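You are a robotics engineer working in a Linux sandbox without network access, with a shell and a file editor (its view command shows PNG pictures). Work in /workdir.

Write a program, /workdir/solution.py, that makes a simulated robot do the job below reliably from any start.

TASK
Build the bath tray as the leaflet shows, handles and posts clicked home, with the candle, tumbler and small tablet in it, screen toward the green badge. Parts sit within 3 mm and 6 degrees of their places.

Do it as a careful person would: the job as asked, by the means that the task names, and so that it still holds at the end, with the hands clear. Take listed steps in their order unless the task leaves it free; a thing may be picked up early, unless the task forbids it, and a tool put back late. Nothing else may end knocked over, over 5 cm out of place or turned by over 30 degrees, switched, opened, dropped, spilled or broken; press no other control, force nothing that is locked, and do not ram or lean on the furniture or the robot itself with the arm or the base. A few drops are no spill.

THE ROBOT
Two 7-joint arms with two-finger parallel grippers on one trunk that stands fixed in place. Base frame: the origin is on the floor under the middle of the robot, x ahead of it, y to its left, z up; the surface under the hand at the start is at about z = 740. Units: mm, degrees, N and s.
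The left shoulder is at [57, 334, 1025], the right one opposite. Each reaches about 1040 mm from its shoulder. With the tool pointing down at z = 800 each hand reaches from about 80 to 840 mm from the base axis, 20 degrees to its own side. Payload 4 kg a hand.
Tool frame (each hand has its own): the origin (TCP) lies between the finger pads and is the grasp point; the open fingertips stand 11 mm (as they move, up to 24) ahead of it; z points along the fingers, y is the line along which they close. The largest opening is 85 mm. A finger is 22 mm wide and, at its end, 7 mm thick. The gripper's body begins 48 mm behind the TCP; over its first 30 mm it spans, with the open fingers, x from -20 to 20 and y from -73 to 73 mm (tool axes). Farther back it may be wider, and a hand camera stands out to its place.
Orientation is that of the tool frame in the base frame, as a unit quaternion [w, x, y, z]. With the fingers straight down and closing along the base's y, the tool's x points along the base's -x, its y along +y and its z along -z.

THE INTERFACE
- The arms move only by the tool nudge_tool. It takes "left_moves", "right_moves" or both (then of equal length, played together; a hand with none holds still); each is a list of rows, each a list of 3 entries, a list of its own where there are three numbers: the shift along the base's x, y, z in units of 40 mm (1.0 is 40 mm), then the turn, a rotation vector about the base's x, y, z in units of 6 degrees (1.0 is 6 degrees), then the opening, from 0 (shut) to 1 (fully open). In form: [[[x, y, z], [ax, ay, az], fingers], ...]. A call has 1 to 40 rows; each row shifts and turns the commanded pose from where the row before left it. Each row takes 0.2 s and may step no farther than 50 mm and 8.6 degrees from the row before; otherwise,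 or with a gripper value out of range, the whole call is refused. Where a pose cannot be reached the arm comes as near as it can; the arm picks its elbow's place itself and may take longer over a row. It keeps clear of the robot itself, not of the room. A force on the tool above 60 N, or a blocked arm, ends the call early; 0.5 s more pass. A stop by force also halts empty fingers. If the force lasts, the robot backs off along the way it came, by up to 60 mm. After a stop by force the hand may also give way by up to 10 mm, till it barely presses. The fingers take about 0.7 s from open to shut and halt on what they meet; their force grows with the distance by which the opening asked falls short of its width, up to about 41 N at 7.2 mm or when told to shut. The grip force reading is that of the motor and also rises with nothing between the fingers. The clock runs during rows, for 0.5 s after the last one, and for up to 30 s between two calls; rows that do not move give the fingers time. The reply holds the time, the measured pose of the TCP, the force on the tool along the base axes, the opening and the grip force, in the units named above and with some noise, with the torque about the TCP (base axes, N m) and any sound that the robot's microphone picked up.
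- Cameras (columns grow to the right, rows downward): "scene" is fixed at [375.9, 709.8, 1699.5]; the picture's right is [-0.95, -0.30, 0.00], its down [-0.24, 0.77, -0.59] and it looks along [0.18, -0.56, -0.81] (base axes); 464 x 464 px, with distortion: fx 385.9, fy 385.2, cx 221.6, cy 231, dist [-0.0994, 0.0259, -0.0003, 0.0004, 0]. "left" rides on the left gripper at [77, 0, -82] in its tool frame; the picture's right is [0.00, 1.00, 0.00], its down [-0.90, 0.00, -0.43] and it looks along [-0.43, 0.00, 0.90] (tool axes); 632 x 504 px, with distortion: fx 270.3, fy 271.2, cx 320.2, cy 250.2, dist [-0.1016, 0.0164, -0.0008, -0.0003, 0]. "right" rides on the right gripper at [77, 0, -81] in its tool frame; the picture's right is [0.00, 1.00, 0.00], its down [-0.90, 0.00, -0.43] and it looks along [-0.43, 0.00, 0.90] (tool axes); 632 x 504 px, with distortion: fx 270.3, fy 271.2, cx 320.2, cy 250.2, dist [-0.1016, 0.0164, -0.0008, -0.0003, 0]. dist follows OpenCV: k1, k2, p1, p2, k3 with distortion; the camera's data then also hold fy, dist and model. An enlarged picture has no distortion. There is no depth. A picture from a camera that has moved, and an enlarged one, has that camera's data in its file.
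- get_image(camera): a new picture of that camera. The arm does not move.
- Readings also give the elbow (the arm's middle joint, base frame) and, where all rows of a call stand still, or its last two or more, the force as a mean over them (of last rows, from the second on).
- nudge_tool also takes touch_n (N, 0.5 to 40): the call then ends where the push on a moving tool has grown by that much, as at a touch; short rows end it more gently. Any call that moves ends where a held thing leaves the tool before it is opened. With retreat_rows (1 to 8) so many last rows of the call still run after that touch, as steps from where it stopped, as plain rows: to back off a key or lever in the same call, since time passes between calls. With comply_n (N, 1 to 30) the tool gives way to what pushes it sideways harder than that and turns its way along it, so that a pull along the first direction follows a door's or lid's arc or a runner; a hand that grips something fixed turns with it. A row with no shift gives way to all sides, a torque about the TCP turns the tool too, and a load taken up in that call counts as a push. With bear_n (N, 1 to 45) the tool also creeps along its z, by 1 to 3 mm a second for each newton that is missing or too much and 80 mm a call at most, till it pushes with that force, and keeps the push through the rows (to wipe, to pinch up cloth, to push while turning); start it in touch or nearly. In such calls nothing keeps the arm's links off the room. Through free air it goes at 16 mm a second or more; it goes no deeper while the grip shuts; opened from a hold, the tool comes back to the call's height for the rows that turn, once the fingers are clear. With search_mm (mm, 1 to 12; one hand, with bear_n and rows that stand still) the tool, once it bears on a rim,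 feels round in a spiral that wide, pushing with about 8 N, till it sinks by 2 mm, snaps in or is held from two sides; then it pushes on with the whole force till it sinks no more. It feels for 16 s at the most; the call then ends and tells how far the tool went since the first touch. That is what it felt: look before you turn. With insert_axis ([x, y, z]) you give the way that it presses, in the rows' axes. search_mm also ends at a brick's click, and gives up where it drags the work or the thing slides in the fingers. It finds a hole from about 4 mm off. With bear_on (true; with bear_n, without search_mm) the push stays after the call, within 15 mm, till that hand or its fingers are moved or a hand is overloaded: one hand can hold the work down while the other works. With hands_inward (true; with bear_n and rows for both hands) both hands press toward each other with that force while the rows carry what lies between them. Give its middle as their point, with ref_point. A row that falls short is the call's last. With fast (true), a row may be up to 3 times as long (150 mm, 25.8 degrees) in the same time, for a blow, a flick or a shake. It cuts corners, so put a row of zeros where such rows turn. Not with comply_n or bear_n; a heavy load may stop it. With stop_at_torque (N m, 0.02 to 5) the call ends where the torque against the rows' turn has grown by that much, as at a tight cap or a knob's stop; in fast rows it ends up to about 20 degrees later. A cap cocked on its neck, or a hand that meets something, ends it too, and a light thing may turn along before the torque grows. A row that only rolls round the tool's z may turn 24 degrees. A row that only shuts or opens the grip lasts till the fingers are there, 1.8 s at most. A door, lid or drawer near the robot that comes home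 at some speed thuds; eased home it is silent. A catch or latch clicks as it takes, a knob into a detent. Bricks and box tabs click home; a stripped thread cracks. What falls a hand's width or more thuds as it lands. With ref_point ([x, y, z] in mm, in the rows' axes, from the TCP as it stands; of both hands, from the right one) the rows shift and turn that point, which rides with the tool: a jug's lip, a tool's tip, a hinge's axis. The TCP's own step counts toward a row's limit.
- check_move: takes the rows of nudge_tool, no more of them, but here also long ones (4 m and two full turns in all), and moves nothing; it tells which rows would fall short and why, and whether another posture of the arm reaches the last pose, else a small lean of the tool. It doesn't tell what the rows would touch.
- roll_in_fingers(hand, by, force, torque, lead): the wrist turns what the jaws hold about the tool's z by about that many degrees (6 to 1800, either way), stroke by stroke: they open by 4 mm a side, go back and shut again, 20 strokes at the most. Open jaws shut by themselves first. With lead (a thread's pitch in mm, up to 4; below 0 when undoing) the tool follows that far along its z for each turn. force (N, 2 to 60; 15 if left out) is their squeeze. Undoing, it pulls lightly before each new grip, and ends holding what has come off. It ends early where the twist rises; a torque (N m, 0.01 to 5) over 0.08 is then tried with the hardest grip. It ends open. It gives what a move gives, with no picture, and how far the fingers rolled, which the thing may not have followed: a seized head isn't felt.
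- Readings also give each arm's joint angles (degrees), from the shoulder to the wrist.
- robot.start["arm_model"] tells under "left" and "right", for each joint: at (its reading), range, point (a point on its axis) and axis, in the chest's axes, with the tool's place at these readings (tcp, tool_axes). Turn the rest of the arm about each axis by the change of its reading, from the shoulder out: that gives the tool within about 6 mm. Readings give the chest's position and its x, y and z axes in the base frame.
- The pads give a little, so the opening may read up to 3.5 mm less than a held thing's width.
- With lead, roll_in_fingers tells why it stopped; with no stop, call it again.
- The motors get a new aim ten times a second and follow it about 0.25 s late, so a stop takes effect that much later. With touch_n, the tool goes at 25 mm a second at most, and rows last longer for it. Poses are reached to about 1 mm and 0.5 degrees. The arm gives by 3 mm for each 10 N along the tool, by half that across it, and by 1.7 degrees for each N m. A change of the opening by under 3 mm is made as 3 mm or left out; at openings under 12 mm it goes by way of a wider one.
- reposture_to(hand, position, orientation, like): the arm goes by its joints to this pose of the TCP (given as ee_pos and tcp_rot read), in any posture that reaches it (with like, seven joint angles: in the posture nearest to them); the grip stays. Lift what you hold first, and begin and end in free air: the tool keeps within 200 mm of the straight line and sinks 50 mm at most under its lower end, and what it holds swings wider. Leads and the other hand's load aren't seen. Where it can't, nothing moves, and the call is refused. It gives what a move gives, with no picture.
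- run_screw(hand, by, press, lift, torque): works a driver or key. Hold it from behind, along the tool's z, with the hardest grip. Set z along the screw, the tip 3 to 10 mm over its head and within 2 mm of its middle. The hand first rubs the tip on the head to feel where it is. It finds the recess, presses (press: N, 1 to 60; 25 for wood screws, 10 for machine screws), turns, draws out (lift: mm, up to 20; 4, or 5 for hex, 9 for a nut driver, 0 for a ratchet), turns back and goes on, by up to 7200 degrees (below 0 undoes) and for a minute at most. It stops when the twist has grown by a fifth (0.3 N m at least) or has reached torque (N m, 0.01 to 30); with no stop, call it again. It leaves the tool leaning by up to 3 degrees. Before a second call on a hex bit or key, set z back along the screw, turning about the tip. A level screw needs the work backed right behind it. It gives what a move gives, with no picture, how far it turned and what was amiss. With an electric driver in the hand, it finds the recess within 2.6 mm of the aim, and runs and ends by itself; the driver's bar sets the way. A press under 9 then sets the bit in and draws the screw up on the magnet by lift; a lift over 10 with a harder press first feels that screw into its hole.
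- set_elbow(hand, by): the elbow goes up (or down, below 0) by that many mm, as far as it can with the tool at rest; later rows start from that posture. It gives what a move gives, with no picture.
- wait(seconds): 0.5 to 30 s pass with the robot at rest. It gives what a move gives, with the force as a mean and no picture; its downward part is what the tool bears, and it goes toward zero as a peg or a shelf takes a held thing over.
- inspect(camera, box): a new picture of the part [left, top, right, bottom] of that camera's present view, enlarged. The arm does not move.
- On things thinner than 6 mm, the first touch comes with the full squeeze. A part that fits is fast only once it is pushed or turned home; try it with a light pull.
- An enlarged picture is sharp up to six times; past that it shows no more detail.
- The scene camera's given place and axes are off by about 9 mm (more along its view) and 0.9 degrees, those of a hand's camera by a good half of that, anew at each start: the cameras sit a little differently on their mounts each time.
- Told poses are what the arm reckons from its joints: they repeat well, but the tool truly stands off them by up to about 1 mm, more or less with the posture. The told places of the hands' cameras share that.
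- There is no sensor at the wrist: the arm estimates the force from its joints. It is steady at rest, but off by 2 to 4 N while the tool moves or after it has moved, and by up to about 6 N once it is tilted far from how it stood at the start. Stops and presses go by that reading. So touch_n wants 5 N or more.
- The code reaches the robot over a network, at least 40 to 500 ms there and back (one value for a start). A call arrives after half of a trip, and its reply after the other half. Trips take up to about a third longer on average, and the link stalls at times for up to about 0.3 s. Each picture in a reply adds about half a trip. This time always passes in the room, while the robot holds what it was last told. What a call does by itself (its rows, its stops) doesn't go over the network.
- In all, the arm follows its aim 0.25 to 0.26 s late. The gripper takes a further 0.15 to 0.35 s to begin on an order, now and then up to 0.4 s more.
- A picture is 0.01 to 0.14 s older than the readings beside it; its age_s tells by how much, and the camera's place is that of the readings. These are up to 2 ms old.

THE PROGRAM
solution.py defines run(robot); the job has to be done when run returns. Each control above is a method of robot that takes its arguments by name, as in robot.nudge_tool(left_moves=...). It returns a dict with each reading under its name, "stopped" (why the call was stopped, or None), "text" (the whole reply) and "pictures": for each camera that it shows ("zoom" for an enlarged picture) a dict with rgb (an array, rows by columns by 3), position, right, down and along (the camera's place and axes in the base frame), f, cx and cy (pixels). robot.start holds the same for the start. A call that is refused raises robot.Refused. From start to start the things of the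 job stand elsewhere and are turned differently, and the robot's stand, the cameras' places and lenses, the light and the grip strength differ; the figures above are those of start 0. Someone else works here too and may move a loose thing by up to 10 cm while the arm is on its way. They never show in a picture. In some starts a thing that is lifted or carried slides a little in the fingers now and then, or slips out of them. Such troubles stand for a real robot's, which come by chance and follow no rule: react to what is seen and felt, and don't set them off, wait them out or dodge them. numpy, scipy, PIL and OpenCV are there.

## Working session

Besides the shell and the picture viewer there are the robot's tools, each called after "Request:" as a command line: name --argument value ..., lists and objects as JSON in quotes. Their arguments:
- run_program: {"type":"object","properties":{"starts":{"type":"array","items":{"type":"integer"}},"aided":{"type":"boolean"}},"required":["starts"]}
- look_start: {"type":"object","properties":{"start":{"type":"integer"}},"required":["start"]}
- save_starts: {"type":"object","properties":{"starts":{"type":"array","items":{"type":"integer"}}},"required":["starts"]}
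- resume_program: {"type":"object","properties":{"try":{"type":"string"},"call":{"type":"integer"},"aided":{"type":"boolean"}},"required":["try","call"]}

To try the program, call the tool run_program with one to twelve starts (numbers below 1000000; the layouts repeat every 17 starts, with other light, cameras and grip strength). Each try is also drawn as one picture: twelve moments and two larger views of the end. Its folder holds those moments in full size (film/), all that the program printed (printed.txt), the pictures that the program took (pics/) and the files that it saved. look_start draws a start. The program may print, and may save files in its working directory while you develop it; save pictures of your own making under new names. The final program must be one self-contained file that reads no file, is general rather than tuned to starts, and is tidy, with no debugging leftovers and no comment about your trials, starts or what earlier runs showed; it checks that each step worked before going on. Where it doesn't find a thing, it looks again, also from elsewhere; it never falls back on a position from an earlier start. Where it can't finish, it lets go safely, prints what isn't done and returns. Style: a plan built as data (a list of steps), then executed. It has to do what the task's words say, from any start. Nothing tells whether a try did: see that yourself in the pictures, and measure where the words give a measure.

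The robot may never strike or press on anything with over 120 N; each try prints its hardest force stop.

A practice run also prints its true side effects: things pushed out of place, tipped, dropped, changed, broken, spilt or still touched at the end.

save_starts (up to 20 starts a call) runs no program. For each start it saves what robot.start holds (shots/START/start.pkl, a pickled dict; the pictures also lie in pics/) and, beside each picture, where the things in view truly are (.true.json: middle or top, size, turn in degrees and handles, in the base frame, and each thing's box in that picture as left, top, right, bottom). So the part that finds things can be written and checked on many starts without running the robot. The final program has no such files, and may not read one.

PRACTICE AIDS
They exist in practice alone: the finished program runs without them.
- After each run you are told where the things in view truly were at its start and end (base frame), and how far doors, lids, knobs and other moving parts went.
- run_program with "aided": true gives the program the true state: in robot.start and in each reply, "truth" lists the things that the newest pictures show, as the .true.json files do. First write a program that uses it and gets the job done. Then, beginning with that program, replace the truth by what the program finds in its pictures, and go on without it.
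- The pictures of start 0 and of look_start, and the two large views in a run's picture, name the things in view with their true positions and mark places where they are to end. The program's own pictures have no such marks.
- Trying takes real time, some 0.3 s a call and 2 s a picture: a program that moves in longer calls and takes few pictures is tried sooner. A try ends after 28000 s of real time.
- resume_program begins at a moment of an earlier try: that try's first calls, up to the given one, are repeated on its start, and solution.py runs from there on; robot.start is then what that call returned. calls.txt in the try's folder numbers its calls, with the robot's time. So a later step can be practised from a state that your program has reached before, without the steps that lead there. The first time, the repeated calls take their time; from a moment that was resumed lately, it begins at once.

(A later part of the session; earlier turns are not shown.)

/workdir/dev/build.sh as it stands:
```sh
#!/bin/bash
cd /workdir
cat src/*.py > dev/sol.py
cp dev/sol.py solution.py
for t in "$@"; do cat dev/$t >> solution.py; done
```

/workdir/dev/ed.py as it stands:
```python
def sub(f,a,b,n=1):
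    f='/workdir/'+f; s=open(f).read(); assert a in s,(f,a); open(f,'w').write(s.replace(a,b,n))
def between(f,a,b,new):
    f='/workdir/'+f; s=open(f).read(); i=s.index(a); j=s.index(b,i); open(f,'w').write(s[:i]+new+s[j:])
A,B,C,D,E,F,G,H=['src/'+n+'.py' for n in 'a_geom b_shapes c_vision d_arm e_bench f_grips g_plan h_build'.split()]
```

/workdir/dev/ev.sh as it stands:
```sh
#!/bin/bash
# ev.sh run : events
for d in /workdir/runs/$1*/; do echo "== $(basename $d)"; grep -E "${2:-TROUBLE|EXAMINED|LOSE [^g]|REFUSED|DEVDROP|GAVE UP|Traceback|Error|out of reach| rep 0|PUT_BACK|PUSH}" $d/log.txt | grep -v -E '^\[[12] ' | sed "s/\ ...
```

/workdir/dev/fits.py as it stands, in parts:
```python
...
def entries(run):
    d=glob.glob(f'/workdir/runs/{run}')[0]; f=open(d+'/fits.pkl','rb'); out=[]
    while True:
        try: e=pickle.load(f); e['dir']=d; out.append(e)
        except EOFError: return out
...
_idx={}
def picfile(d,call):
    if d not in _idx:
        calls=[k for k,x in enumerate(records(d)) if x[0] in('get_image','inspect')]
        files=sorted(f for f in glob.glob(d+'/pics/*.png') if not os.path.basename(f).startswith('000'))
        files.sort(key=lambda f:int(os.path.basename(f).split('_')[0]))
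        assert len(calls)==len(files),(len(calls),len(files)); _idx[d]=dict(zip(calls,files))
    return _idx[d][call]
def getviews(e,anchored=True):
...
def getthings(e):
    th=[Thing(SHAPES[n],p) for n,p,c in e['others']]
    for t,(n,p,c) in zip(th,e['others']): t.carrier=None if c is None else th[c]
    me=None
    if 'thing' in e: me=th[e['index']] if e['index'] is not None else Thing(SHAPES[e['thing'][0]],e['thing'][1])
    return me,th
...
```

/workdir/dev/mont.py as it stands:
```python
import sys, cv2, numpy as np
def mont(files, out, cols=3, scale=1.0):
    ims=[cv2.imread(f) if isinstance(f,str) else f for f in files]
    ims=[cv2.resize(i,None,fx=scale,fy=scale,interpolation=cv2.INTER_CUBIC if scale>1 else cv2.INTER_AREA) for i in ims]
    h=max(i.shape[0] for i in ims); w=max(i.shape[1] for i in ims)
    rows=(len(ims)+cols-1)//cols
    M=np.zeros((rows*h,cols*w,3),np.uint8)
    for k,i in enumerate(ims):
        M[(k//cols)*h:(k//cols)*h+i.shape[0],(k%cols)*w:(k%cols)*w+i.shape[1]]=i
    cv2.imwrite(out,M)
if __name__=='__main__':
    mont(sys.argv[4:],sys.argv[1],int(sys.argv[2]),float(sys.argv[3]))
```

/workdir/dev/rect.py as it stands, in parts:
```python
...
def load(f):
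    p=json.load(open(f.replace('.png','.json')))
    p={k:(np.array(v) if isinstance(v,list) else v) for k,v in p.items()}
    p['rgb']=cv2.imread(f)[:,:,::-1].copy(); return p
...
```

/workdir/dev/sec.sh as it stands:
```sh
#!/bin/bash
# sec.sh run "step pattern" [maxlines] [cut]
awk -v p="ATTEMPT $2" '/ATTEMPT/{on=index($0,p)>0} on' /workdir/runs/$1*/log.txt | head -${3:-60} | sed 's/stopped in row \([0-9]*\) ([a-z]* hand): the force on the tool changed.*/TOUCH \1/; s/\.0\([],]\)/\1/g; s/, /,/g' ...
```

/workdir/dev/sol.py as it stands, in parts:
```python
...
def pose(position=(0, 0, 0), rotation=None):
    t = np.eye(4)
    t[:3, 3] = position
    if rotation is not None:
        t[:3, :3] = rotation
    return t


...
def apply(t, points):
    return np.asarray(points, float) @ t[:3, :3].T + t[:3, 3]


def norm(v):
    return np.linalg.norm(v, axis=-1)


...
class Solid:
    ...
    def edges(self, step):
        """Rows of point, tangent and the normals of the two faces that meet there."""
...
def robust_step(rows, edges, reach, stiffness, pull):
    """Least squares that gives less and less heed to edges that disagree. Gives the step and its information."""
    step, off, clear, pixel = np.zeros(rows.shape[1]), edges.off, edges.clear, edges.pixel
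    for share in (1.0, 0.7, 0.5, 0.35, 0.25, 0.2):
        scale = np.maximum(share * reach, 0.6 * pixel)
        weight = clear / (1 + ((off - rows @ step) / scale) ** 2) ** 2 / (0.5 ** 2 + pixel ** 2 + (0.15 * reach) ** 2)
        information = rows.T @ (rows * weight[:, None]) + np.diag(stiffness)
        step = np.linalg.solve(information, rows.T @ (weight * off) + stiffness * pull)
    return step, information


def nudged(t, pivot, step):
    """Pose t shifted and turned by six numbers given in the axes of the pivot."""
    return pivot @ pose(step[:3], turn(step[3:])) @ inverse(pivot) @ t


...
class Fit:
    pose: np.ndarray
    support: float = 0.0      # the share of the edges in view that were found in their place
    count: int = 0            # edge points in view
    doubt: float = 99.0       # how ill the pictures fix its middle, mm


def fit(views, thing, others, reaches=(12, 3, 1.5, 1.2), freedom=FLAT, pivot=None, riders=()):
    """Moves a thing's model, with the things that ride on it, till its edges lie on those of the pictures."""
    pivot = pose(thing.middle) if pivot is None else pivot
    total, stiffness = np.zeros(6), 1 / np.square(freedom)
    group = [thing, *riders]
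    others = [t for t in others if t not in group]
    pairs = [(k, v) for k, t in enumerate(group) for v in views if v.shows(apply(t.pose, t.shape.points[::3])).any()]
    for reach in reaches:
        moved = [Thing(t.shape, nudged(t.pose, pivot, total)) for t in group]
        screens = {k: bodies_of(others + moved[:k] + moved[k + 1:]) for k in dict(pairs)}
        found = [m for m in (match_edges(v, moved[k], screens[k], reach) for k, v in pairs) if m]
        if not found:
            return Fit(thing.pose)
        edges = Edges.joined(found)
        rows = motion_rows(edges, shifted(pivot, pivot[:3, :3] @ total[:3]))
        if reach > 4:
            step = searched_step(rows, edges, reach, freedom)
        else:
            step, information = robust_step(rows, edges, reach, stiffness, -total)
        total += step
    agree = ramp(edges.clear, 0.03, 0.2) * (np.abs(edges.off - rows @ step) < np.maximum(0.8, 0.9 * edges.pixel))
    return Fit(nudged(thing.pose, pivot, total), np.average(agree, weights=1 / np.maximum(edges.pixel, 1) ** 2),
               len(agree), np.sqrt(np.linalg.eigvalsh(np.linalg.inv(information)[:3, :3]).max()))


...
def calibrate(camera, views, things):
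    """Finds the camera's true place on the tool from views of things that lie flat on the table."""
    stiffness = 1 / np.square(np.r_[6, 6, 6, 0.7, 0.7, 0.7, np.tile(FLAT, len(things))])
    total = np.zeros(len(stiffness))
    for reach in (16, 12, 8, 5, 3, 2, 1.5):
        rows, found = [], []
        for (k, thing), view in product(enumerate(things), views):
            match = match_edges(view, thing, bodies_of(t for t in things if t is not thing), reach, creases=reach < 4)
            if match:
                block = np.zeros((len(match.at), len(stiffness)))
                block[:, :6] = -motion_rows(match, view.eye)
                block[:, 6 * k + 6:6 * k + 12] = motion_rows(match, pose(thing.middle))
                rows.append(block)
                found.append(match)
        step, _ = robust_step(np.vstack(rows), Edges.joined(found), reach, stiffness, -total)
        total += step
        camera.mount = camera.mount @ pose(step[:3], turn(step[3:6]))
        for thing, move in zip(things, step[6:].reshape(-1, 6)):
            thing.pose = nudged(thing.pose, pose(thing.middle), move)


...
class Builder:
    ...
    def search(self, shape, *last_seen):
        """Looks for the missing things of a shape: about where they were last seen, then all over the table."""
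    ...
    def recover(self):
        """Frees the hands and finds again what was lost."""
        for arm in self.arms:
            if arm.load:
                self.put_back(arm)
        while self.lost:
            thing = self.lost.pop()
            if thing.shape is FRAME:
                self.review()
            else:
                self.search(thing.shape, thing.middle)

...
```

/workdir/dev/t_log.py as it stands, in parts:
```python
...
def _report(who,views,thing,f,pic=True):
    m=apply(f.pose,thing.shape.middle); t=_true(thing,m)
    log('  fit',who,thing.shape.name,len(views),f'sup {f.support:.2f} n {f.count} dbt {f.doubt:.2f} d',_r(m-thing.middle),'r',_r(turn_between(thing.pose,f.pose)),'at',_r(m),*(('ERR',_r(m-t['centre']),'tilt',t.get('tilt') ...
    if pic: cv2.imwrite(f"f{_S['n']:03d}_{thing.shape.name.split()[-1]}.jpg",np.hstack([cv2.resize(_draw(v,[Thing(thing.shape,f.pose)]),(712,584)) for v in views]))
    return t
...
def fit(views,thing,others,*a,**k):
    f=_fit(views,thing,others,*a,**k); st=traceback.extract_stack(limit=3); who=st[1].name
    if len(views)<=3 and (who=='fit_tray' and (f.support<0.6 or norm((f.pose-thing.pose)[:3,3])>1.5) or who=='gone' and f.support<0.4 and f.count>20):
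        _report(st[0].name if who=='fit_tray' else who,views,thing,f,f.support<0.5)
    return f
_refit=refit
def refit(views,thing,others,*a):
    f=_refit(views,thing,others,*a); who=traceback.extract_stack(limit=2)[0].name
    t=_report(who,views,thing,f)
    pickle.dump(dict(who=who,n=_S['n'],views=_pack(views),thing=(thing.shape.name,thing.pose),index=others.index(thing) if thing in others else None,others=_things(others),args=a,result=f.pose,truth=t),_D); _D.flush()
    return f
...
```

Request:
run_program --starts '[227,228,229,230,231,232,239]'

```text
start 227: the program ran to its end; ended at 1130 s after 644 calls; force stops 0; side effects: none; picture: runs/019_start227/film.png
truly, at the start (base frame, mm): bath tray frame middle [555.0, 57.0, 759.0], turned -90.0 degrees; peg slat middle [462.0, 557.0, 751.0], turned 176.0 degrees; plain slat middle [512.0, -368.0, 747.0], turned 148.0 degrees; socket slat middle [561.0, 475.0, 755.0], turned -18.0 degrees; plain slat middle [373.0, 438.0, 747.0], turned 12.0 degrees; socket slat middle [868.0, -249.0, 755.0], turned 24.0 degrees; plain slat middle [711.0, 500.0, 747.0], turned -53.0 degrees; peg slat middle [380.0, -299.0, 751.0], turned 163.0 degrees; back bar middle [720.0, -362.0, 747.0], turned -76.0 degrees; grooved ledge middle [615.0, -365.0, 750.0], turned -91.0 degrees; votive dish middle [379.0, 136.0, 753.0], turned 153.0 degrees; tumbler holder middle [400.0, 22.0, 754.0], turned -63.0 degrees; votive candle middle [770.0, 113.0, 763.0], turned 37.0 degrees; tumbler middle [789.0, 207.0, 784.0], turned -167.0 degrees; small tablet middle [727.0, -121.0, 814.0], turned -105.0 degrees; tray handle middle [380.0, 273.0, 751.0], turned 47.0 degrees
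truly, at the end (base frame, mm): bath tray frame middle [555.0, 57.0, 759.0], turned -90.0 degrees; peg slat middle [555.0, 254.0, 779.0], turned 90.0 degrees; plain slat middle [555.0, -75.0, 775.0], turned 90.0 degrees; socket slat middle [555.0, 123.0, 783.0], turned -90.0 degrees; plain slat middle [555.0, 57.0, 775.0], turned -90.0 degrees; socket slat middle [555.0, -9.0, 783.0], turned -90.0 degrees; plain slat middle [555.0, 188.0, 775.0], turned -90.0 degrees; peg slat middle [555.0, -141.0, 779.0], turned 90.0 degrees; back bar middle [581.0, 57.0, 874.0], turned 90.0 degrees; grooved ledge middle [530.0, 56.0, 792.0], turned 90.0 degrees; votive dish middle [555.0, 254.0, 794.0], turned 168.0 degrees; tumbler holder middle [556.0, -141.0, 795.0], turned -93.0 degrees; votive candle middle [555.0, 254.0, 818.0], turned -38.0 degrees; tumbler middle [556.0, -140.0, 839.0], turned 163.0 degrees; small tablet middle [556.0, 55.0, 856.0], turned -90.0 degrees; tray handle middle [555.0, -205.0, 785.0], turned 90.0 degrees
The bath tray is built.

start 228: the program ran to its end; ended at 315 s after 174 calls; force stops 0; side effects: none; picture: runs/019_start228/film.png
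truly, at the start (base frame, mm): bath tray frame middle [506.0, -9.0, 759.0], turned -93.0 degrees; peg slat middle [421.0, 421.0, 751.0], turned 1.0 degrees; plain slat middle [423.0, -395.0, 747.0], turned 7.0 degrees; socket slat middle [520.0, 377.0, 755.0], turned -3.0 degrees; plain slat middle [342.0, 396.0, 747.0], turned 1.0 degrees; socket slat middle [503.0, -404.0, 755.0], turned -4.0 degrees; plain slat middle [674.0, 490.0, 747.0], turned 32.0 degrees; peg slat middle [318.0, -384.0, 751.0], turned -8.0 degrees; back bar middle [637.0, -434.0, 747.0], turned 103.0 degrees; grooved ledge middle [565.0, -405.0, 750.0], turned -90.0 degrees; votive dish middle [327.0, 82.0, 753.0], turned 154.0 degrees; tumbler holder middle [347.0, -26.0, 754.0], turned 46.0 degrees; votive candle middle [710.0, 77.0, 763.0], turned -80.0 degrees; tumbler middle [712.0, 308.0, 784.0], turned 176.0 degrees; small tablet middle [716.0, -119.0, 814.0], turned -84.0 degrees; tray handle middle [339.0, 225.0, 751.0], turned -43.0 degrees
truly, at the end (base frame, mm): bath tray frame middle [507.0, -9.0, 759.0], turned -93.0 degrees; peg slat middle [517.0, 188.0, 779.0], turned -93.0 degrees; plain slat middle [500.0, -140.0, 775.0], turned 87.0 degrees; socket slat middle [510.0, 57.0, 783.0], turned -93.0 degrees; plain slat middle [507.0, -9.0, 775.0], turned -93.0 degrees; socket slat middle [503.0, -74.0, 783.0], turned -93.0 degrees; plain slat middle [514.0, 123.0, 775.0], turned 87.0 degrees; peg slat middle [321.0, -453.0, 751.0], turned -9.0 degrees; back bar middle [637.0, -434.0, 747.0], turned 103.0 degrees; grooved ledge middle [565.0, -405.0, 750.0], turned -90.0 degrees; votive dish middle [327.0, 82.0, 753.0], turned 154.0 degrees; tumbler holder middle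 [347.0, -26.0, 754.0], turned 46.0 degrees; tumbler middle [712.0, 308.0, 784.0], turned 176.0 degrees; small tablet middle [716.0, -119.0, 814.0], turned -84.0 degrees; tray handle middle [339.0, 225.0, 751.0], turned -43.0 degrees; rest post middle [645.0, 50.0, 794.0], turned -90.0 degrees
EXC search
    spots = sorted(spots + [thing.middle], key=lambda spot: norm(spot - thing.middle))
                            ^^^^^^^^^^^^
AttributeError: 'numpy.ndarray' object has no attribute 'middle'

start 229: the program ran to its end; ended at 876 s after 595 calls; force stops 0; side effects: none; picture: runs/019_start229/film.png
truly, at the start (base frame, mm): bath tray frame middle [569.0, 36.0, 759.0], turned -89.0 degrees; peg slat middle [480.0, 436.0, 751.0], turned -2.0 degrees; plain slat middle [475.0, -347.0, 747.0], turned -1.0 degrees; socket slat middle [564.0, 436.0, 755.0], turned -1.0 degrees; plain slat middle [391.0, 532.0, 747.0], turned 7.0 degrees; socket slat middle [547.0, -375.0, 755.0], turned 2.0 degrees; plain slat middle [634.0, 481.0, 747.0], turned 177.0 degrees; peg slat middle [373.0, -376.0, 751.0], turned 7.0 degrees; back bar middle [809.0, -274.0, 747.0], turned 4.0 degrees; grooved ledge middle [650.0, -351.0, 750.0], turned -82.0 degrees; votive dish middle [416.0, 155.0, 753.0], turned 30.0 degrees; tumbler holder middle [413.0, 44.0, 754.0], turned -9.0 degrees; votive candle middle [777.0, 350.0, 763.0], turned -65.0 degrees; tumbler middle [733.0, 168.0, 784.0], turned 47.0 degrees; small tablet middle [753.0, -129.0, 814.0], turned -100.0 degrees; tray handle middle [421.0, 271.0, 751.0], turned 8.0 degrees
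truly, at the end (base frame, mm): bath tray frame middle [569.0, 36.0, 759.0], turned -89.0 degrees; peg slat middle [568.0, 234.0, 779.0], turned -90.0 degrees; plain slat middle [571.0, -95.0, 775.0], turned 91.0 degrees; socket slat middle [569.0, 103.0, 783.0], turned -89.0 degrees; plain slat middle [568.0, 168.0, 775.0], turned -90.0 degrees; socket slat middle [570.0, -29.0, 783.0], turned -90.0 degrees; plain slat middle [569.0, 37.0, 775.0], turned 91.0 degrees; peg slat middle [572.0, -162.0, 779.0], turned 91.0 degrees; back bar middle [595.0, 37.0, 874.0], turned 90.0 degrees; grooved ledge middle [545.0, 37.0, 792.0], turned 90.0 degrees; votive dish middle [568.0, 234.0, 794.0], turned 45.0 degrees; tumbler holder middle [571.0, -162.0, 795.0], turned -38.0 degrees; votive candle middle [568.0, 234.0, 818.0], turned -79.0 degrees; tumbler middle [571.0, -161.0, 839.0], turned 3.0 degrees; small tablet middle [571.0, 38.0, 857.0], turned -90.0 degrees; tray handle middle [572.0, -226.0, 785.0], turned 91.0 degrees
The bath tray is built.

start 230: the program ran to its end; ended at 953 s after 555 calls; force stops 0; side effects: none; picture: runs/019_start230/film.png
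truly, at the start (base frame, mm): bath tray frame middle [559.0, -50.0, 759.0], turned -90.0 degrees; peg slat middle [464.0, 356.0, 751.0], turned -176.0 degrees; plain slat middle [476.0, -451.0, 747.0], turned -3.0 degrees; socket slat middle [728.0, 335.0, 755.0], turned -18.0 degrees; plain slat middle [384.0, 332.0, 747.0], turned 4.0 degrees; socket slat middle [591.0, -484.0, 755.0], turned 0.0 degrees; plain slat middle [591.0, 411.0, 747.0], turned 35.0 degrees; peg slat middle [398.0, -547.0, 751.0], turned -179.0 degrees; back bar middle [698.0, -499.0, 747.0], turned -62.0 degrees; grooved ledge middle [810.0, -294.0, 750.0], turned -94.0 degrees; votive dish middle [402.0, 12.0, 753.0], turned 105.0 degrees; tumbler holder middle [388.0, -100.0, 754.0], turned -138.0 degrees; votive candle middle [699.0, 86.0, 763.0], turned -130.0 degrees; tumbler middle [764.0, 181.0, 784.0], turned 48.0 degrees; small tablet middle [699.0, -227.0, 814.0], turned -86.0 degrees; tray handle middle [401.0, 133.0, 751.0], turned 178.0 degrees
truly, at the end (base frame, mm): bath tray frame middle [558.0, -50.0, 759.0], turned -90.0 degrees; peg slat middle [559.0, 148.0, 779.0], turned -90.0 degrees; plain slat middle [557.0, -181.0, 775.0], turned 90.0 degrees; socket slat middle [558.0, 16.0, 783.0], turned -90.0 degrees; plain slat middle [557.0, -50.0, 775.0], turned -90.0 degrees; socket slat middle [558.0, -116.0, 783.0], turned -90.0 degrees; plain slat middle [558.0, 82.0, 775.0], turned 90.0 degrees; peg slat middle [557.0, -247.0, 779.0], turned -90.0 degrees; back bar middle [584.0, -50.0, 874.0], turned 90.0 degrees; grooved ledge middle [533.0, -50.0, 792.0], turned -90.0 degrees; votive dish middle [559.0, 148.0, 794.0], turned 135.0 degrees; tumbler holder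 middle [556.0, -247.0, 795.0], turned -153.0 degrees; votive candle middle [560.0, 147.0, 818.0], turned -130.0 degrees; tumbler middle [557.0, -247.0, 839.0], turned 18.0 degrees; small tablet middle [560.0, -48.0, 857.0], turned -90.0 degrees; tray handle middle [557.0, -312.0, 785.0], turned 90.0 degrees
The bath tray is built.

start 231: the program ran to its end; ended at 927 s after 574 calls; force stops 0; side effects: none; picture: runs/019_start231/film.png
truly, at the start (base frame, mm): bath tray frame middle [555.0, -29.0, 759.0], turned -90.0 degrees; peg slat middle [447.0, 397.0, 751.0], turned 2.0 degrees; plain slat middle [469.0, -455.0, 747.0], turned 0.0 degrees; socket slat middle [557.0, 410.0, 755.0], turned -174.0 degrees; plain slat middle [370.0, 363.0, 747.0], turned -1.0 degrees; socket slat middle [539.0, -426.0, 755.0], turned -2.0 degrees; plain slat middle [650.0, 457.0, 747.0], turned -8.0 degrees; peg slat middle [354.0, -461.0, 751.0], turned -1.0 degrees; back bar middle [719.0, -471.0, 747.0], turned 33.0 degrees; grooved ledge middle [707.0, -376.0, 750.0], turned -1.0 degrees; votive dish middle [364.0, 29.0, 753.0], turned 117.0 degrees; tumbler holder middle [376.0, -77.0, 754.0], turned -147.0 degrees; votive candle middle [694.0, 288.0, 763.0], turned -18.0 degrees; tumbler middle [806.0, 124.0, 784.0], turned -176.0 degrees; small tablet middle [725.0, -225.0, 814.0], turned -98.0 degrees; tray handle middle [375.0, 208.0, 751.0], turned -50.0 degrees
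truly, at the end (base frame, mm): bath tray frame middle [555.0, -29.0, 759.0], turned -90.0 degrees; peg slat middle [555.0, 169.0, 779.0], turned -90.0 degrees; plain slat middle [555.0, -160.0, 775.0], turned 90.0 degrees; socket slat middle [555.0, 37.0, 783.0], turned -90.0 degrees; plain slat middle [555.0, -29.0, 775.0], turned -90.0 degrees; socket slat middle [555.0, -95.0, 783.0], turned -90.0 degrees; plain slat middle [555.0, 103.0, 775.0], turned -90.0 degrees; peg slat middle [555.0, -226.0, 779.0], turned 90.0 degrees; back bar middle [580.0, -28.0, 874.0], turned 90.0 degrees; grooved ledge middle [530.0, -87.0, 801.0], turned 91.0 degrees; votive dish middle [554.0, 170.0, 795.0], turned 148.0 degrees; tumbler holder middle [555.0, -226.0, 796.0], turned -176.0 degrees; votive candle middle [554.0, 170.0, 818.0], turned -33.0 degrees; tumbler middle [555.0, -225.0, 839.0], turned 154.0 degrees; small tablet middle [720.0, -215.0, 756.0], turned -95.0 degrees; tray handle middle [555.0, -291.0, 785.0], turned 90.0 degrees
EXC search
    spots = sorted(spots + [thing.middle], key=lambda spot: norm(spot - thing.middle))
                            ^^^^^^^^^^^^
AttributeError: 'numpy.ndarray' object has no attribute 'middle'

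start 232: the program ran to its end; ended at 849 s after 560 calls; force stops 0; side effects: none; picture: runs/019_start232/film.png
truly, at the start (base frame, mm): bath tray frame middle [495.0, 0.0, 759.0], turned -90.0 degrees; peg slat middle [406.0, 394.0, 751.0], turned 1.0 degrees; plain slat middle [419.0, -450.0, 747.0], turned -179.0 degrees; socket slat middle [488.0, 421.0, 755.0], turned -2.0 degrees; plain slat middle [337.0, 476.0, 747.0], turned -174.0 degrees; socket slat middle [529.0, -504.0, 755.0], turned -178.0 degrees; plain slat middle [586.0, 392.0, 747.0], turned 162.0 degrees; peg slat middle [320.0, -479.0, 751.0], turned 169.0 degrees; back bar middle [808.0, -208.0, 747.0], turned -8.0 degrees; grooved ledge middle [701.0, -515.0, 750.0], turned -70.0 degrees; votive dish middle [351.0, 61.0, 753.0], turned -149.0 degrees; tumbler holder middle [352.0, -22.0, 754.0], turned -96.0 degrees; votive candle middle [675.0, 255.0, 763.0], turned -151.0 degrees; tumbler middle [724.0, 54.0, 784.0], turned -68.0 degrees; small tablet middle [641.0, -157.0, 814.0], turned -86.0 degrees; tray handle middle [313.0, 270.0, 751.0], turned 177.0 degrees
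truly, at the end (base frame, mm): bath tray frame middle [495.0, 0.0, 759.0], turned -90.0 degrees; peg slat middle [496.0, 198.0, 779.0], turned -90.0 degrees; plain slat middle [496.0, -132.0, 775.0], turned -90.0 degrees; socket slat middle [496.0, 66.0, 783.0], turned -90.0 degrees; plain slat middle [495.0, 132.0, 775.0], turned 90.0 degrees; socket slat middle [496.0, -66.0, 783.0], turned -90.0 degrees; plain slat middle [495.0, -1.0, 775.0], turned 90.0 degrees; peg slat middle [496.0, -198.0, 779.0], turned -90.0 degrees; back bar middle [522.0, 0.0, 874.0], turned 90.0 degrees; grooved ledge middle [471.0, 0.0, 792.0], turned 90.0 degrees; votive dish middle [496.0, 197.0, 794.0], turned -165.0 degrees; tumbler holder middle [496.0, -198.0, 795.0], turned -125.0 degrees; votive candle middle [497.0, 197.0, 818.0], turned -165.0 degrees; tumbler middle [496.0, -197.0, 839.0], turned -83.0 degrees; small tablet middle [497.0, 1.0, 857.0], turned -90.0 degrees; tray handle middle [495.0, -262.0, 785.0], turned 90.0 degrees
The bath tray is built.

start 239: the program ran to its end; ended at 301 s after 177 calls; force stops 0; side effects: none; picture: runs/019_start239/film.png
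truly, at the start (base frame, mm): bath tray frame middle [530.0, -60.0, 759.0], turned -91.0 degrees; peg slat middle [507.0, 322.0, 751.0], turned 111.0 degrees; plain slat middle [469.0, -474.0, 747.0], turned -2.0 degrees; socket slat middle [673.0, 466.0, 755.0], turned 105.0 degrees; plain slat middle [363.0, 313.0, 747.0], turned -179.0 degrees; socket slat middle [584.0, -451.0, 755.0], turned -12.0 degrees; plain slat middle [718.0, 327.0, 747.0], turned 100.0 degrees; peg slat middle [367.0, -447.0, 751.0], turned 3.0 degrees; back bar middle [835.0, -335.0, 747.0], turned 83.0 degrees; grooved ledge middle [734.0, -544.0, 750.0], turned 91.0 degrees; votive dish middle [374.0, -12.0, 753.0], turned -93.0 degrees; tumbler holder middle [367.0, -106.0, 754.0], turned 119.0 degrees; votive candle middle [710.0, 244.0, 763.0], turned -50.0 degrees; tumbler middle [784.0, 82.0, 784.0], turned -8.0 degrees; small tablet middle [685.0, -227.0, 814.0], turned -106.0 degrees; tray handle middle [382.0, 113.0, 751.0], turned 148.0 degrees
truly, at the end (base frame, mm): bath tray frame middle [530.0, -60.0, 759.0], turned -91.0 degrees; peg slat middle [532.0, 137.0, 779.0], turned 89.0 degrees; plain slat middle [529.0, -193.0, 775.0], turned 89.0 degrees; socket slat middle [531.0, 5.0, 783.0], turned -91.0 degrees; plain slat middle [530.0, -61.0, 775.0], turned -91.0 degrees; socket slat middle [529.0, -127.0, 783.0], turned -91.0 degrees; plain slat middle [532.0, 71.0, 775.0], turned 89.0 degrees; peg slat middle [366.0, -446.0, 751.0], turned 3.0 degrees; grooved ledge middle [734.0, -544.0, 750.0], turned 91.0 degrees; votive dish middle [374.0, -12.0, 753.0], turned -93.0 degrees; tumbler holder middle [367.0, -106.0, 754.0], turned 119.0 degrees; votive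 candle middle [710.0, 244.0, 763.0], turned -50.0 degrees; tumbler middle [784.0, 82.0, 784.0], turned -8.0 degrees; small tablet middle [685.0, -227.0, 814.0], turned -106.0 degrees; tray handle middle [382.0, 113.0, 751.0], turned 148.0 degrees; tray handle middle [350.0, -278.0, 751.0], turned -5.0 degrees
EXC search
    spots = sorted(spots + [thing.middle], key=lambda spot: norm(spot - thing.middle))
                            ^^^^^^^^^^^^
AttributeError: 'numpy.ndarray' object has no attribute 'middle'
```

```bash
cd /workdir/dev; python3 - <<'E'
from ed import *
sub(H,"self.search(thing.shape, thing.middle)","self.search(thing.shape, thing)")
E
./build.sh t_log.py; ./ev.sh 019 "" 120 | head -40; ./sec.sh 019_start231 "tablet" 40 170 | grep -v anchor; grep -E "ledge" ../runs/019_start231/log.txt | cut -c1-150 | tail -8
```

```text
== 019_start227
[537 924] TROUBLE check it does not sit in its place
== 019_start228
[174 314] LOSE confirm [(peg slat,318,-384,751.0)]
[174 314] TROUBLE pick things are no longer where they were
[174 314] Traceback (most recent call last):
AttributeError: numpy.ndarray object has no attribute middle
== 019_start229
[546 786] TROUBLE check it does not sit in its place
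== 019_start230
== 019_start231
[556 888] TROUBLE insert it does not go into its seat
[556 888] PUT_BACK 
[574 927] LOSE pick [(tablet,718,-213,815.0)]
[574 927] TROUBLE pick the fingers did not close on it
[574 927] Traceback (most recent call last):
AttributeError: numpy.ndarray object has no attribute middle
== 019_start232
== 019_start239
[177 301] TROUBLE insert it slipped out of the fingers
[177 301] Traceback (most recent call last):
AttributeError: numpy.ndarray object has no attribute middle
[513 831] ATTEMPT tablet (middle)
[513 831] PICK right tablet at [725,-225,814] site (0,0,122) tilt 1 tip 16 gap 10 cost 0.3 to [529,-28,795]
[514 838]   . l nud 23  [479.9,441.9,1038.8] F [-0,2,2] w 69.2  
[515 842]   . r nud 15  [737.8,-228.3,934.1] F [1,-0,-1] w 26.8  
[516 842]   fit confirm tablet 1 sup 0.90 n 335 dbt 0.29 d [1.3,0.9,-0] r [0.1,0,0.9] at [726.4,-224.3,814]
[517 844]   . r nud 1  [739.4,-227,919.9] F [1,-0,0] w 26.8  
[518 846]   . r nud 8 {'touch_n': 10} [739.9,-227.6,883.1] F [2,1,-2] w 26.8  
[519 848]   . r nud 7  [706.5,-223.2,884] F [1,-1,1] w 16.8  
[520 851]   . r nud 5  [706.6,-223,884] F [1,1,-1] w 6.8  
[521 852]   . r nud 3  [707.3,-223.3,907.4] F [2,-1,-5] w 6.8  
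[521 852] INSERT 
[522 856]   . r nud 16  [528.7,-29.8,958.7] F [2,-1,-4] w 6.8  
[524 856]   fit measure_load tablet 2 sup 0.92 n 233 dbt 0.63 d [0.1,0,-0.7] r [0,-0,0.2] at [529.2,-28.8,891.2]
[525 859]   . r nud 3  [528.9,-31.1,946.7] F [2,0,-4] w 6.8  
[527 859]   fit measure_load tablet 2 sup 0.89 n 234 dbt 0.59 d [0.2,0.2,-0.3] r [0.2,-0.1,0] at [529.5,-29.9,878.9]
[528 861]   . r nud 1  [528.9,-29.6,943.4] F [2,1,-3] w 6.8  
[529 862]   . r nud 1  [528.9,-29.6,941.5] F [1,-1,-3] w 6.8  
[530 863]   . r nud 1  [528.5,-29.1,940.6] F [2,0,-3] w 6.8  
[531 864]   . r nud 1  [529.3,-29.9,940] F [1,-0,-3] w 6.8  
[532 865]   . r nud 1  [529.5,-28.2,939.9] F [1,0,-4] w 6.8  
[533 867]   . r nud 8 {'touch_n': 10} [529.5,-28.8,938.3] F [1,0,-2] w 6.8 TOUCH 6
[535 867]   fit measure_load tablet 2 sup 0.90 n 245 dbt 0.70 d [0.1,-0.3,-0.7] r [-0.3,-0.1,0.1] at [529.7,-28.1,869.9]
[536 869]   . r nud 2  [528.8,-31.1,947.3] F [1,-1,-4] w 6.8  
[538 869]   fit measure_load tablet 2 sup 0.88 n 241 dbt 0.68 d [-0.1,-0.3,0.4] r [-0.3,0.1,-0.1] at [529,-30.5,879.2]
[539 871]   . r nud 1  [528.7,-29.5,943.1] F [1,0,-3] w 6.8  
[540 872]   . r nud 1  [529.1,-29.4,941.1] F [0,0,-4] w 6.8  
[541 873]   . r nud 1  [529.7,-30.1,940.1] F [0,-1,-3] w 6.8  
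[542 875]   . r nud 9 {'touch_n': 10} [529.8,-29.4,938] F [-0,-0,-1] w 6.8 TOUCH 7
[544 875]   fit measure_load tablet 2 sup 0.92 n 246 dbt 0.93 d [-0,-0.4,-0.9] r [-0.4,-0,-0.1] at [530.1,-28.6,869.1]
[545 878]   . r nud 2  [528.3,-31,947.2] F [2,1,-4] w 6.8  
[547 878]   fit measure_load tablet 2 sup 0.87 n 243 dbt 0.64 d [-0.1,-0.5,0.9] r [-0.5,0.1,0.1] at [529,-30.4,879.2]
[548 880]   . r nud 1  [528.9,-29.9,942.9] F [2,0,-4] w 6.8  
[549 881]   . r nud 1  [528.9,-30.2,941.1] F [2,0,-4] w 6.8  
[550 882]   . r nud 1  [529.1,-30.1,940.7] F [2,0,-3] w 6.8  
[551 883]   . r nud 1  [529.2,-30,939.3] F [1,1,-3] w 6.8  
[552 884]   . r nud 1  [528.2,-31.1,939.7] F [2,1,-3] w 6.8  
[553 886]   . r nud 8 {'touch_n': 10} [528.5,-26.9,936.7] F [0,0,-3] w 6.8 TOUCH 8
[555 886]   fit measure_load tablet 2 sup 0.94 n 249 dbt 0.96 d [0,-0.8,-1.1] r [-0.9,-0,0] at [529.1,-26.5,867.6]
[556 888]   . r nud 3  [529.2,-28.6,961] F [0,0,-3] w 6.8  
[31 116] SURVEY -> [('frame', 555.0, -28.0, 759.0), ('leaflet', 954.0, 122.0, 884.0), ('tablet', 725.0, -225.0, 814.0), ('tablet stand', 734.0, -226.0
[363 628] ATTEMPT grooved ledge (middle)
[363 628] PICK right grooved ledge at [707.0, -375.0, 750.0] site (-20, 0, 10.0) tilt 0 tip 0 gap 2.5 cost 0.9 to [530.0, -28.0, 782.0]
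[365 632]   fit confirm grooved ledge 1 sup 0.44 n 216 dbt 3.71 d [1.7, 28.8, -1.2] r [-0.1, -0.3, 0.3] at [709.0, -346.4, 748.8]
[372 644]   fit measure_load grooved ledge 2 sup 0.50 n 414 dbt 0.62 d [0.2, 0.1, 0.3] r [0.5, -0.1, -0.2] at [529.7, -28.8, 824.0]
[375 646]   fit measure_load grooved ledge 2 sup 0.50 n 393 dbt 0.80 d [0.0, -0.0, -0.4] r [-0.2, -0.1, -0.1] at [529.6, -29.9, 810.7]
[383 655]   fit measure_load grooved ledge 2 sup 0.48 n 396 dbt 0.99 d [-0.0, -0.0, -0.8] r [-0.5, -0.0, -0.1] at [530.3, -28.4, 795.4]
[388 661]   fit check grooved ledge 2 sup 0.55 n 537 dbt 1.09 d [-0.3, 0.4, 1.3] r [-0.5, -0.9, -0.0] at [529.8, -27.9, 793.7]
```

View /workdir/runs/019_start231/film.png

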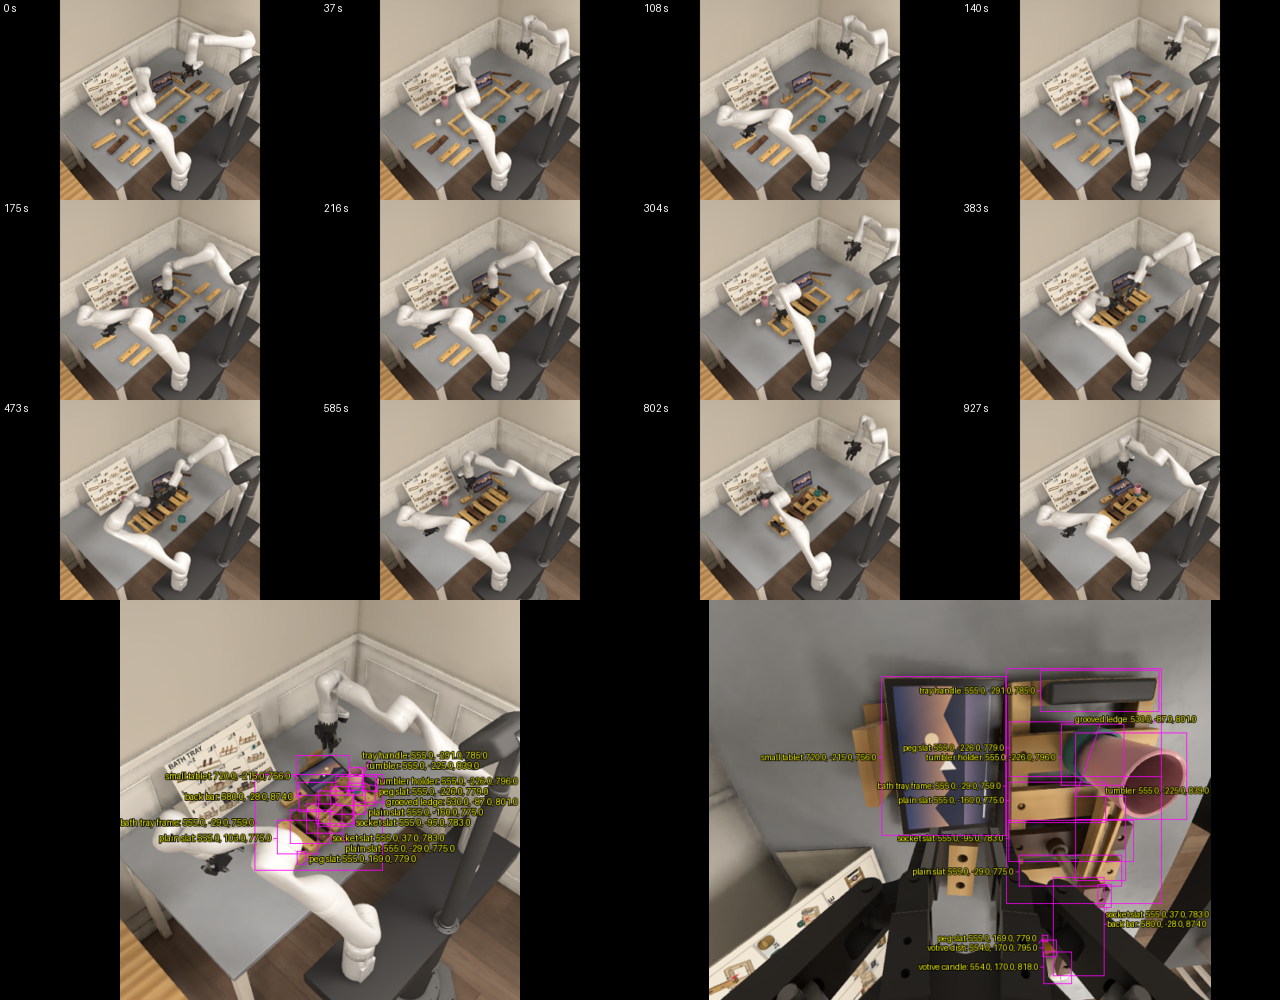

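```bash
cd /workdir/dev; python3 - <<'E'
from ed import *
sub(C,"    doubt: float = 99.0       # how ill the pictures fix its middle, mm\n","    weakest: float = 0.0      # that share among the edges that fix it in its worst direction\n")
between(C,"    return Fit(nudged(thing.pose, pivot, total), np.average","def refit",'''    weight = 1 / np.maximum(edges.pixel, 1) ** 2
    fixing = weight[:, None] * np.square(edges.out @ thing.pose[:3, :3])
    some = 0.01 * weight.sum()
    return Fit(nudged(thing.pose, pivot, total), np.average(agree, weights=weight), len(agree),
               ((agree @ fixing + some / 2) / (fixing.sum(0) + some)).min())


''')
sub(C,"step, information = robust_step(rows, edges, reach, stiffness, -total)","step = robust_step(rows, edges, reach, stiffness, -total)")
sub(C,"step, _ = robust_step(","step = robust_step(")
sub(C,"    return step, information","    return step")
sub(C," Gives the step and its information.","")
s=open('t_log.py').read().replace("dbt {f.doubt:.2f}","weak {f.weakest:.2f}"); open('t_log.py','w').write(s)
E
./build.sh t_log.py; cat > t34.py <<'E'
from fits import *
out=[]
for run in sys.argv[2:]:
    for e in entries(run):
        if e['who']=='stock': continue
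        me,th=getthings(e); vs=getviews(e); me.pose=e['result']
        f=fit(vs,me,th,(1.2,),np.ones(6)*.05)
        out.append((run,e['n'],e['who'],me.shape.name,f.support,f.weakest,f.count,norm(me.middle-apply(e['thing'][1],me.shape.middle))))
pickle.dump(out,open(sys.argv[1],'wb'))
E
export OMP_NUM_THREADS=1 OPENBLAS_NUM_THREADS=1; (python3 t34.py s1.pkl 018_start22{1,2,3,4,5,6} & python3 t34.py s2.pkl 019_start2{27,28,29,30,31,32,39}; wait); cat > t35.py <<'E'
import pickle,numpy as np,collections
o=pickle.load(open('s1.pkl','rb'))+pickle.load(open('s2.pkl','rb')); g=collections.defaultdict(list)
for x in o: g[x[2],x[3]].append(x)
for k in sorted(g):
    v=g[k]; s=sorted(x[4] for x in v); w=sorted(v,key=lambda x:x[5])
    print(k[0][:7],k[1][:9].ljust(9),len(v),'sup',*[f'{a:.2f}'[1:] for a in s[:4]],'weak',*[f'{x[5]:.2f}'[1:]+f'@{x[0][-3:]}/{x[1]}'*(x[5]<.42) for x in w[:4]],'med',f'{w[len(w)//2][5]:.2f}','shift',*[f'{a:.0f}' for a in sorted(x[7] for x in v)[-2:]])
E
sed -i 's/\*(x\[5\]<.42)/*int(x[5]<.42)/' t35.py; python3 t35.py
```

```text
check back bar  10 sup .92 .94 .95 .95 weak .88 .89 .91 .93 med 0.94 shift 1 1
check candle    10 sup .89 .90 .91 .92 weak .81 .86 .86 .86 med 0.86 shift 2 2
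check grooved l 11 sup .56 .95 .95 .96 weak .31@231/388 .76 .79 .81 med 0.83 shift 1 1
check handle    22 sup .72 .73 .74 .74 weak .67 .69 .70 .70 med 0.73 shift 2 2
check peg slat  24 sup .86 .86 .86 .87 weak .73 .74 .74 .75 med 0.80 shift 1 1
check plain sla 39 sup .91 .91 .92 .92 weak .83 .85 .85 .86 med 0.90 shift 0 1
check post      22 sup .76 .79 .80 .81 weak .59 .61 .66 .67 med 0.79 shift 2 2
check socket sl 26 sup .87 .87 .88 .89 weak .82 .83 .83 .85 med 0.89 shift 0 1
check tablet    12 sup .69 .72 .74 .75 weak .57 .61 .62 .63 med 0.66 shift 4 5
check tumbler   9 sup .87 .88 .88 .90 weak .82 .84 .84 .85 med 0.86 shift 1 1
check tumbler h 10 sup .82 .83 .86 .87 weak .77 .78 .81 .82 med 0.83 shift 1 1
check votive di 10 sup .89 .89 .89 .89 weak .83 .85 .85 .86 med 0.88 shift 1 1
confirm back bar  12 sup .54 .90 .95 .96 weak .29@222/446 .76 .84 .88 med 0.91 shift 1 1
confirm candle    11 sup .16 .74 .75 .75 weak .16@225/680 .63 .64 .69 med 0.78 shift 3 3
confirm grooved l 11 sup .45 .83 .87 .94 weak .05@231/365 .72 .79 .81 med 0.85 shift 1 29
confirm handle    22 sup .64 .65 .66 .68 weak .56 .57 .59 .59 med 0.71 shift 2 3
confirm peg slat  27 sup .43 .92 .92 .93 weak .19@228/174 .78 .79 .80 med 0.87 shift 2 15
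confirm plain sla 40 sup .90 .92 .92 .92 weak .74 .76 .76 .78 med 0.87 shift 2 2
confirm post      22 sup .87 .87 .90 .91 weak .73 .75 .75 .76 med 0.87 shift 2 2
confirm post bloc 22 sup .56 .61 .64 .65 weak .47 .48 .51 .52 med 0.57 shift 2 2
confirm socket sl 27 sup .14 .86 .87 .88 weak .03@226/56 .78 .79 .79 med 0.84 shift 2 2
confirm tablet    14 sup .45 .81 .82 .82 weak .27@231/568 .76 .77 .78 med 0.84 shift 2 15
confirm tumbler   10 sup .83 .85 .88 .90 weak .78 .78 .81 .87 med 0.88 shift 1 1
confirm tumbler h 10 sup .79 .81 .83 .83 weak .68 .73 .73 .77 med 0.79 shift 1 2
confirm votive di 10 sup .87 .91 .92 .92 weak .77 .88 .89 .89 med 0.92 shift 1 1
examine back bar  2 sup .56 .60 weak .38@222/444 .46 med 0.46 shift 3 5
examine candle    4 sup .33 .35 .36 .53 weak .26@225/792 .29@225/552 .30@225/969 .49 med 0.30 shift 3 22
examine peg slat  1 sup .83 weak .79 med 0.79 shift 1
examine plain sla 2 sup .91 .91 weak .77 .90 med 0.90 shift 1 2
examine socket sl 1 sup .92 weak .88 med 0.88 shift 0
measure back bar  30 sup .89 .93 .93 .93 weak .75 .77 .82 .83 med 0.90 shift 1 1
measure candle    30 sup .49 .52 .56 .60 weak .39@231/473 .40@231/476 .41@230/473 .45 med 0.64 shift 2 3
measure grooved l 33 sup .48 .49 .52 .90 weak .23@231/375 .28@231/372 .32@231/383 .70 med 0.82 shift 3 3
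measure handle    110 sup .62 .63 .63 .63 weak .42 .49 .49 .50 med 0.72 shift 5 5
measure peg slat  72 sup .84 .85 .85 .86 weak .74 .77 .77 .78 med 0.88 shift 1 1
measure plain sla 123 sup .89 .89 .90 .91 weak .82 .82 .83 .83 med 0.90 shift 3 6
measure post      68 sup .70 .76 .81 .81 weak .40@231/341 .49 .65 .68 med 0.87 shift 2 2
measure socket sl 78 sup .82 .83 .84 .84 weak .75 .76 .77 .78 med 0.89 shift 4 6
measure tablet    44 sup .82 .83 .83 .87 weak .12@231/558 .24@227/611 .28@227/619 .29@227/559 med 0.62 shift 2 41
measure tumbler   27 sup .80 .80 .82 .82 weak .69 .72 .75 .75 med 0.83 shift 1 2
measure tumbler h 30 sup .84 .86 .86 .86 weak .77 .80 .81 .82 med 0.89 shift 1 1
measure votive di 30 sup .84 .86 .87 .89 weak .76 .81 .81 .81 med 0.90 shift 1 1
```

```bash
cd /workdir/dev; ./sec.sh 019_start231 "tablet" 80 150 | grep -v anchor | sed -n '38,62p'; python3 - <<'E'
from fits import *
d='../runs/019_start231'; picfile(d,516); import fits
ks=[k for k in fits._idx[d] if k>=516 and (k==516 or k>556)]; print(ks)
fs=sorted(glob.glob(d+'/film/*')); print([os.path.basename(f) for f in fs][-3:])
mont([cv2.imread(picfile(d,k)) for k in ks]+[cv2.resize(cv2.imread(fs[-1]),(632,504))],'m.png',2,0.9)
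E
```

```text
[555 886]   fit measure_load tablet 2 sup 0.94 n 249 dbt 0.96 d [0,-0.8,-1.1] r [-0.9,-0,0] at [529.1,-26.5,867.6]
[556 888]   . r nud 3  [529.2,-28.6,961] F [0,0,-3] w 6.8  
[556 888] TROUBLE insert it does not go into its seat
[556 888] ATTEMPT tablet (middle)
[556 888] PUT_BACK 
[556 888] SET_DOWN 
[557 892]   . r nud 16  [706.3,-221.7,916.3] F [2,-1,-4] w 6.8  
[558 892]   fit measure_load tablet 1 sup 0.95 n 75 dbt 9.40 d [1.8,-9.5,-39.8] r [-9.4,-0.8,-0.2] at [710.4,-230.1,807.4]
[559 894]   . r nud 3  [705.7,-230.2,943.7] F [1,-0,-3] w 6.8  
[560 897]   . r nud 10 {'touch_n': 8} [706.5,-230.4,923.9] F [1,0,-4] w 6.8  
[561 899]   . r nud 3  [706.4,-230.3,924.9] F [1,1,-0] w 22.4  
[562 903]   . r nud 14  [739.5,-234.3,918.9] F [1,-0,0] w 22.4  
[563 904]   . r nud 3  [739.4,-234.3,919.3] F [1,-0,0] w 50.4  
[564 906]   . r nud 4  [739,-244.1,969.2] F [2,-0,0] w 50.4  
[564 906] PICK right tablet at [728,-224,815] site (0,0,122) tilt 0 tip 16 gap 10 cost 0.5 to [529,-28,795]
[565 913]   . r nud 28  [741.7,-223.5,933.7] F [2,-0,-1] w 27.6  
[566 914]   . r nud 3  [741.7,-223.5,933.8] F [2,-0,-1] w 27.6  
[567 916]   . r nud 3  [741.7,-223.5,933.8] F [2,-0,-1] w 27.6  
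[568 916]   fit confirm tablet 1 sup 0.45 n 279 dbt 2.83 d [-9.7,11.7,0.2] r [-0.7,-0.6,2.3] at [717.9,-212.8,814.8]
[569 917]   . r nud 1  [733.1,-214.2,921.3] F [2,-0,-0] w 27.6  
[570 920]   . r nud 8 {'touch_n': 10} [732.8,-214.3,883.4] F [2,1,-0] w 27.6  
[571 922]   . r nud 7  [699.1,-211.5,885.2] F [2,1,-1] w 17.6  
[572 924]   . r nud 5  [699.3,-211.5,884.3] F [2,1,-0] w 0.0  
[573 926]   . r nud 3  [699.3,-211.5,884.3] F [2,1,-0] w 26.8  
[574 927]   . r nud 4  [698.9,-211.6,935] F [0,-1,-1] w 26.8  
[516, 558, 568]
['09_585s.png', '10_802s.png', '11_927s.png']
```

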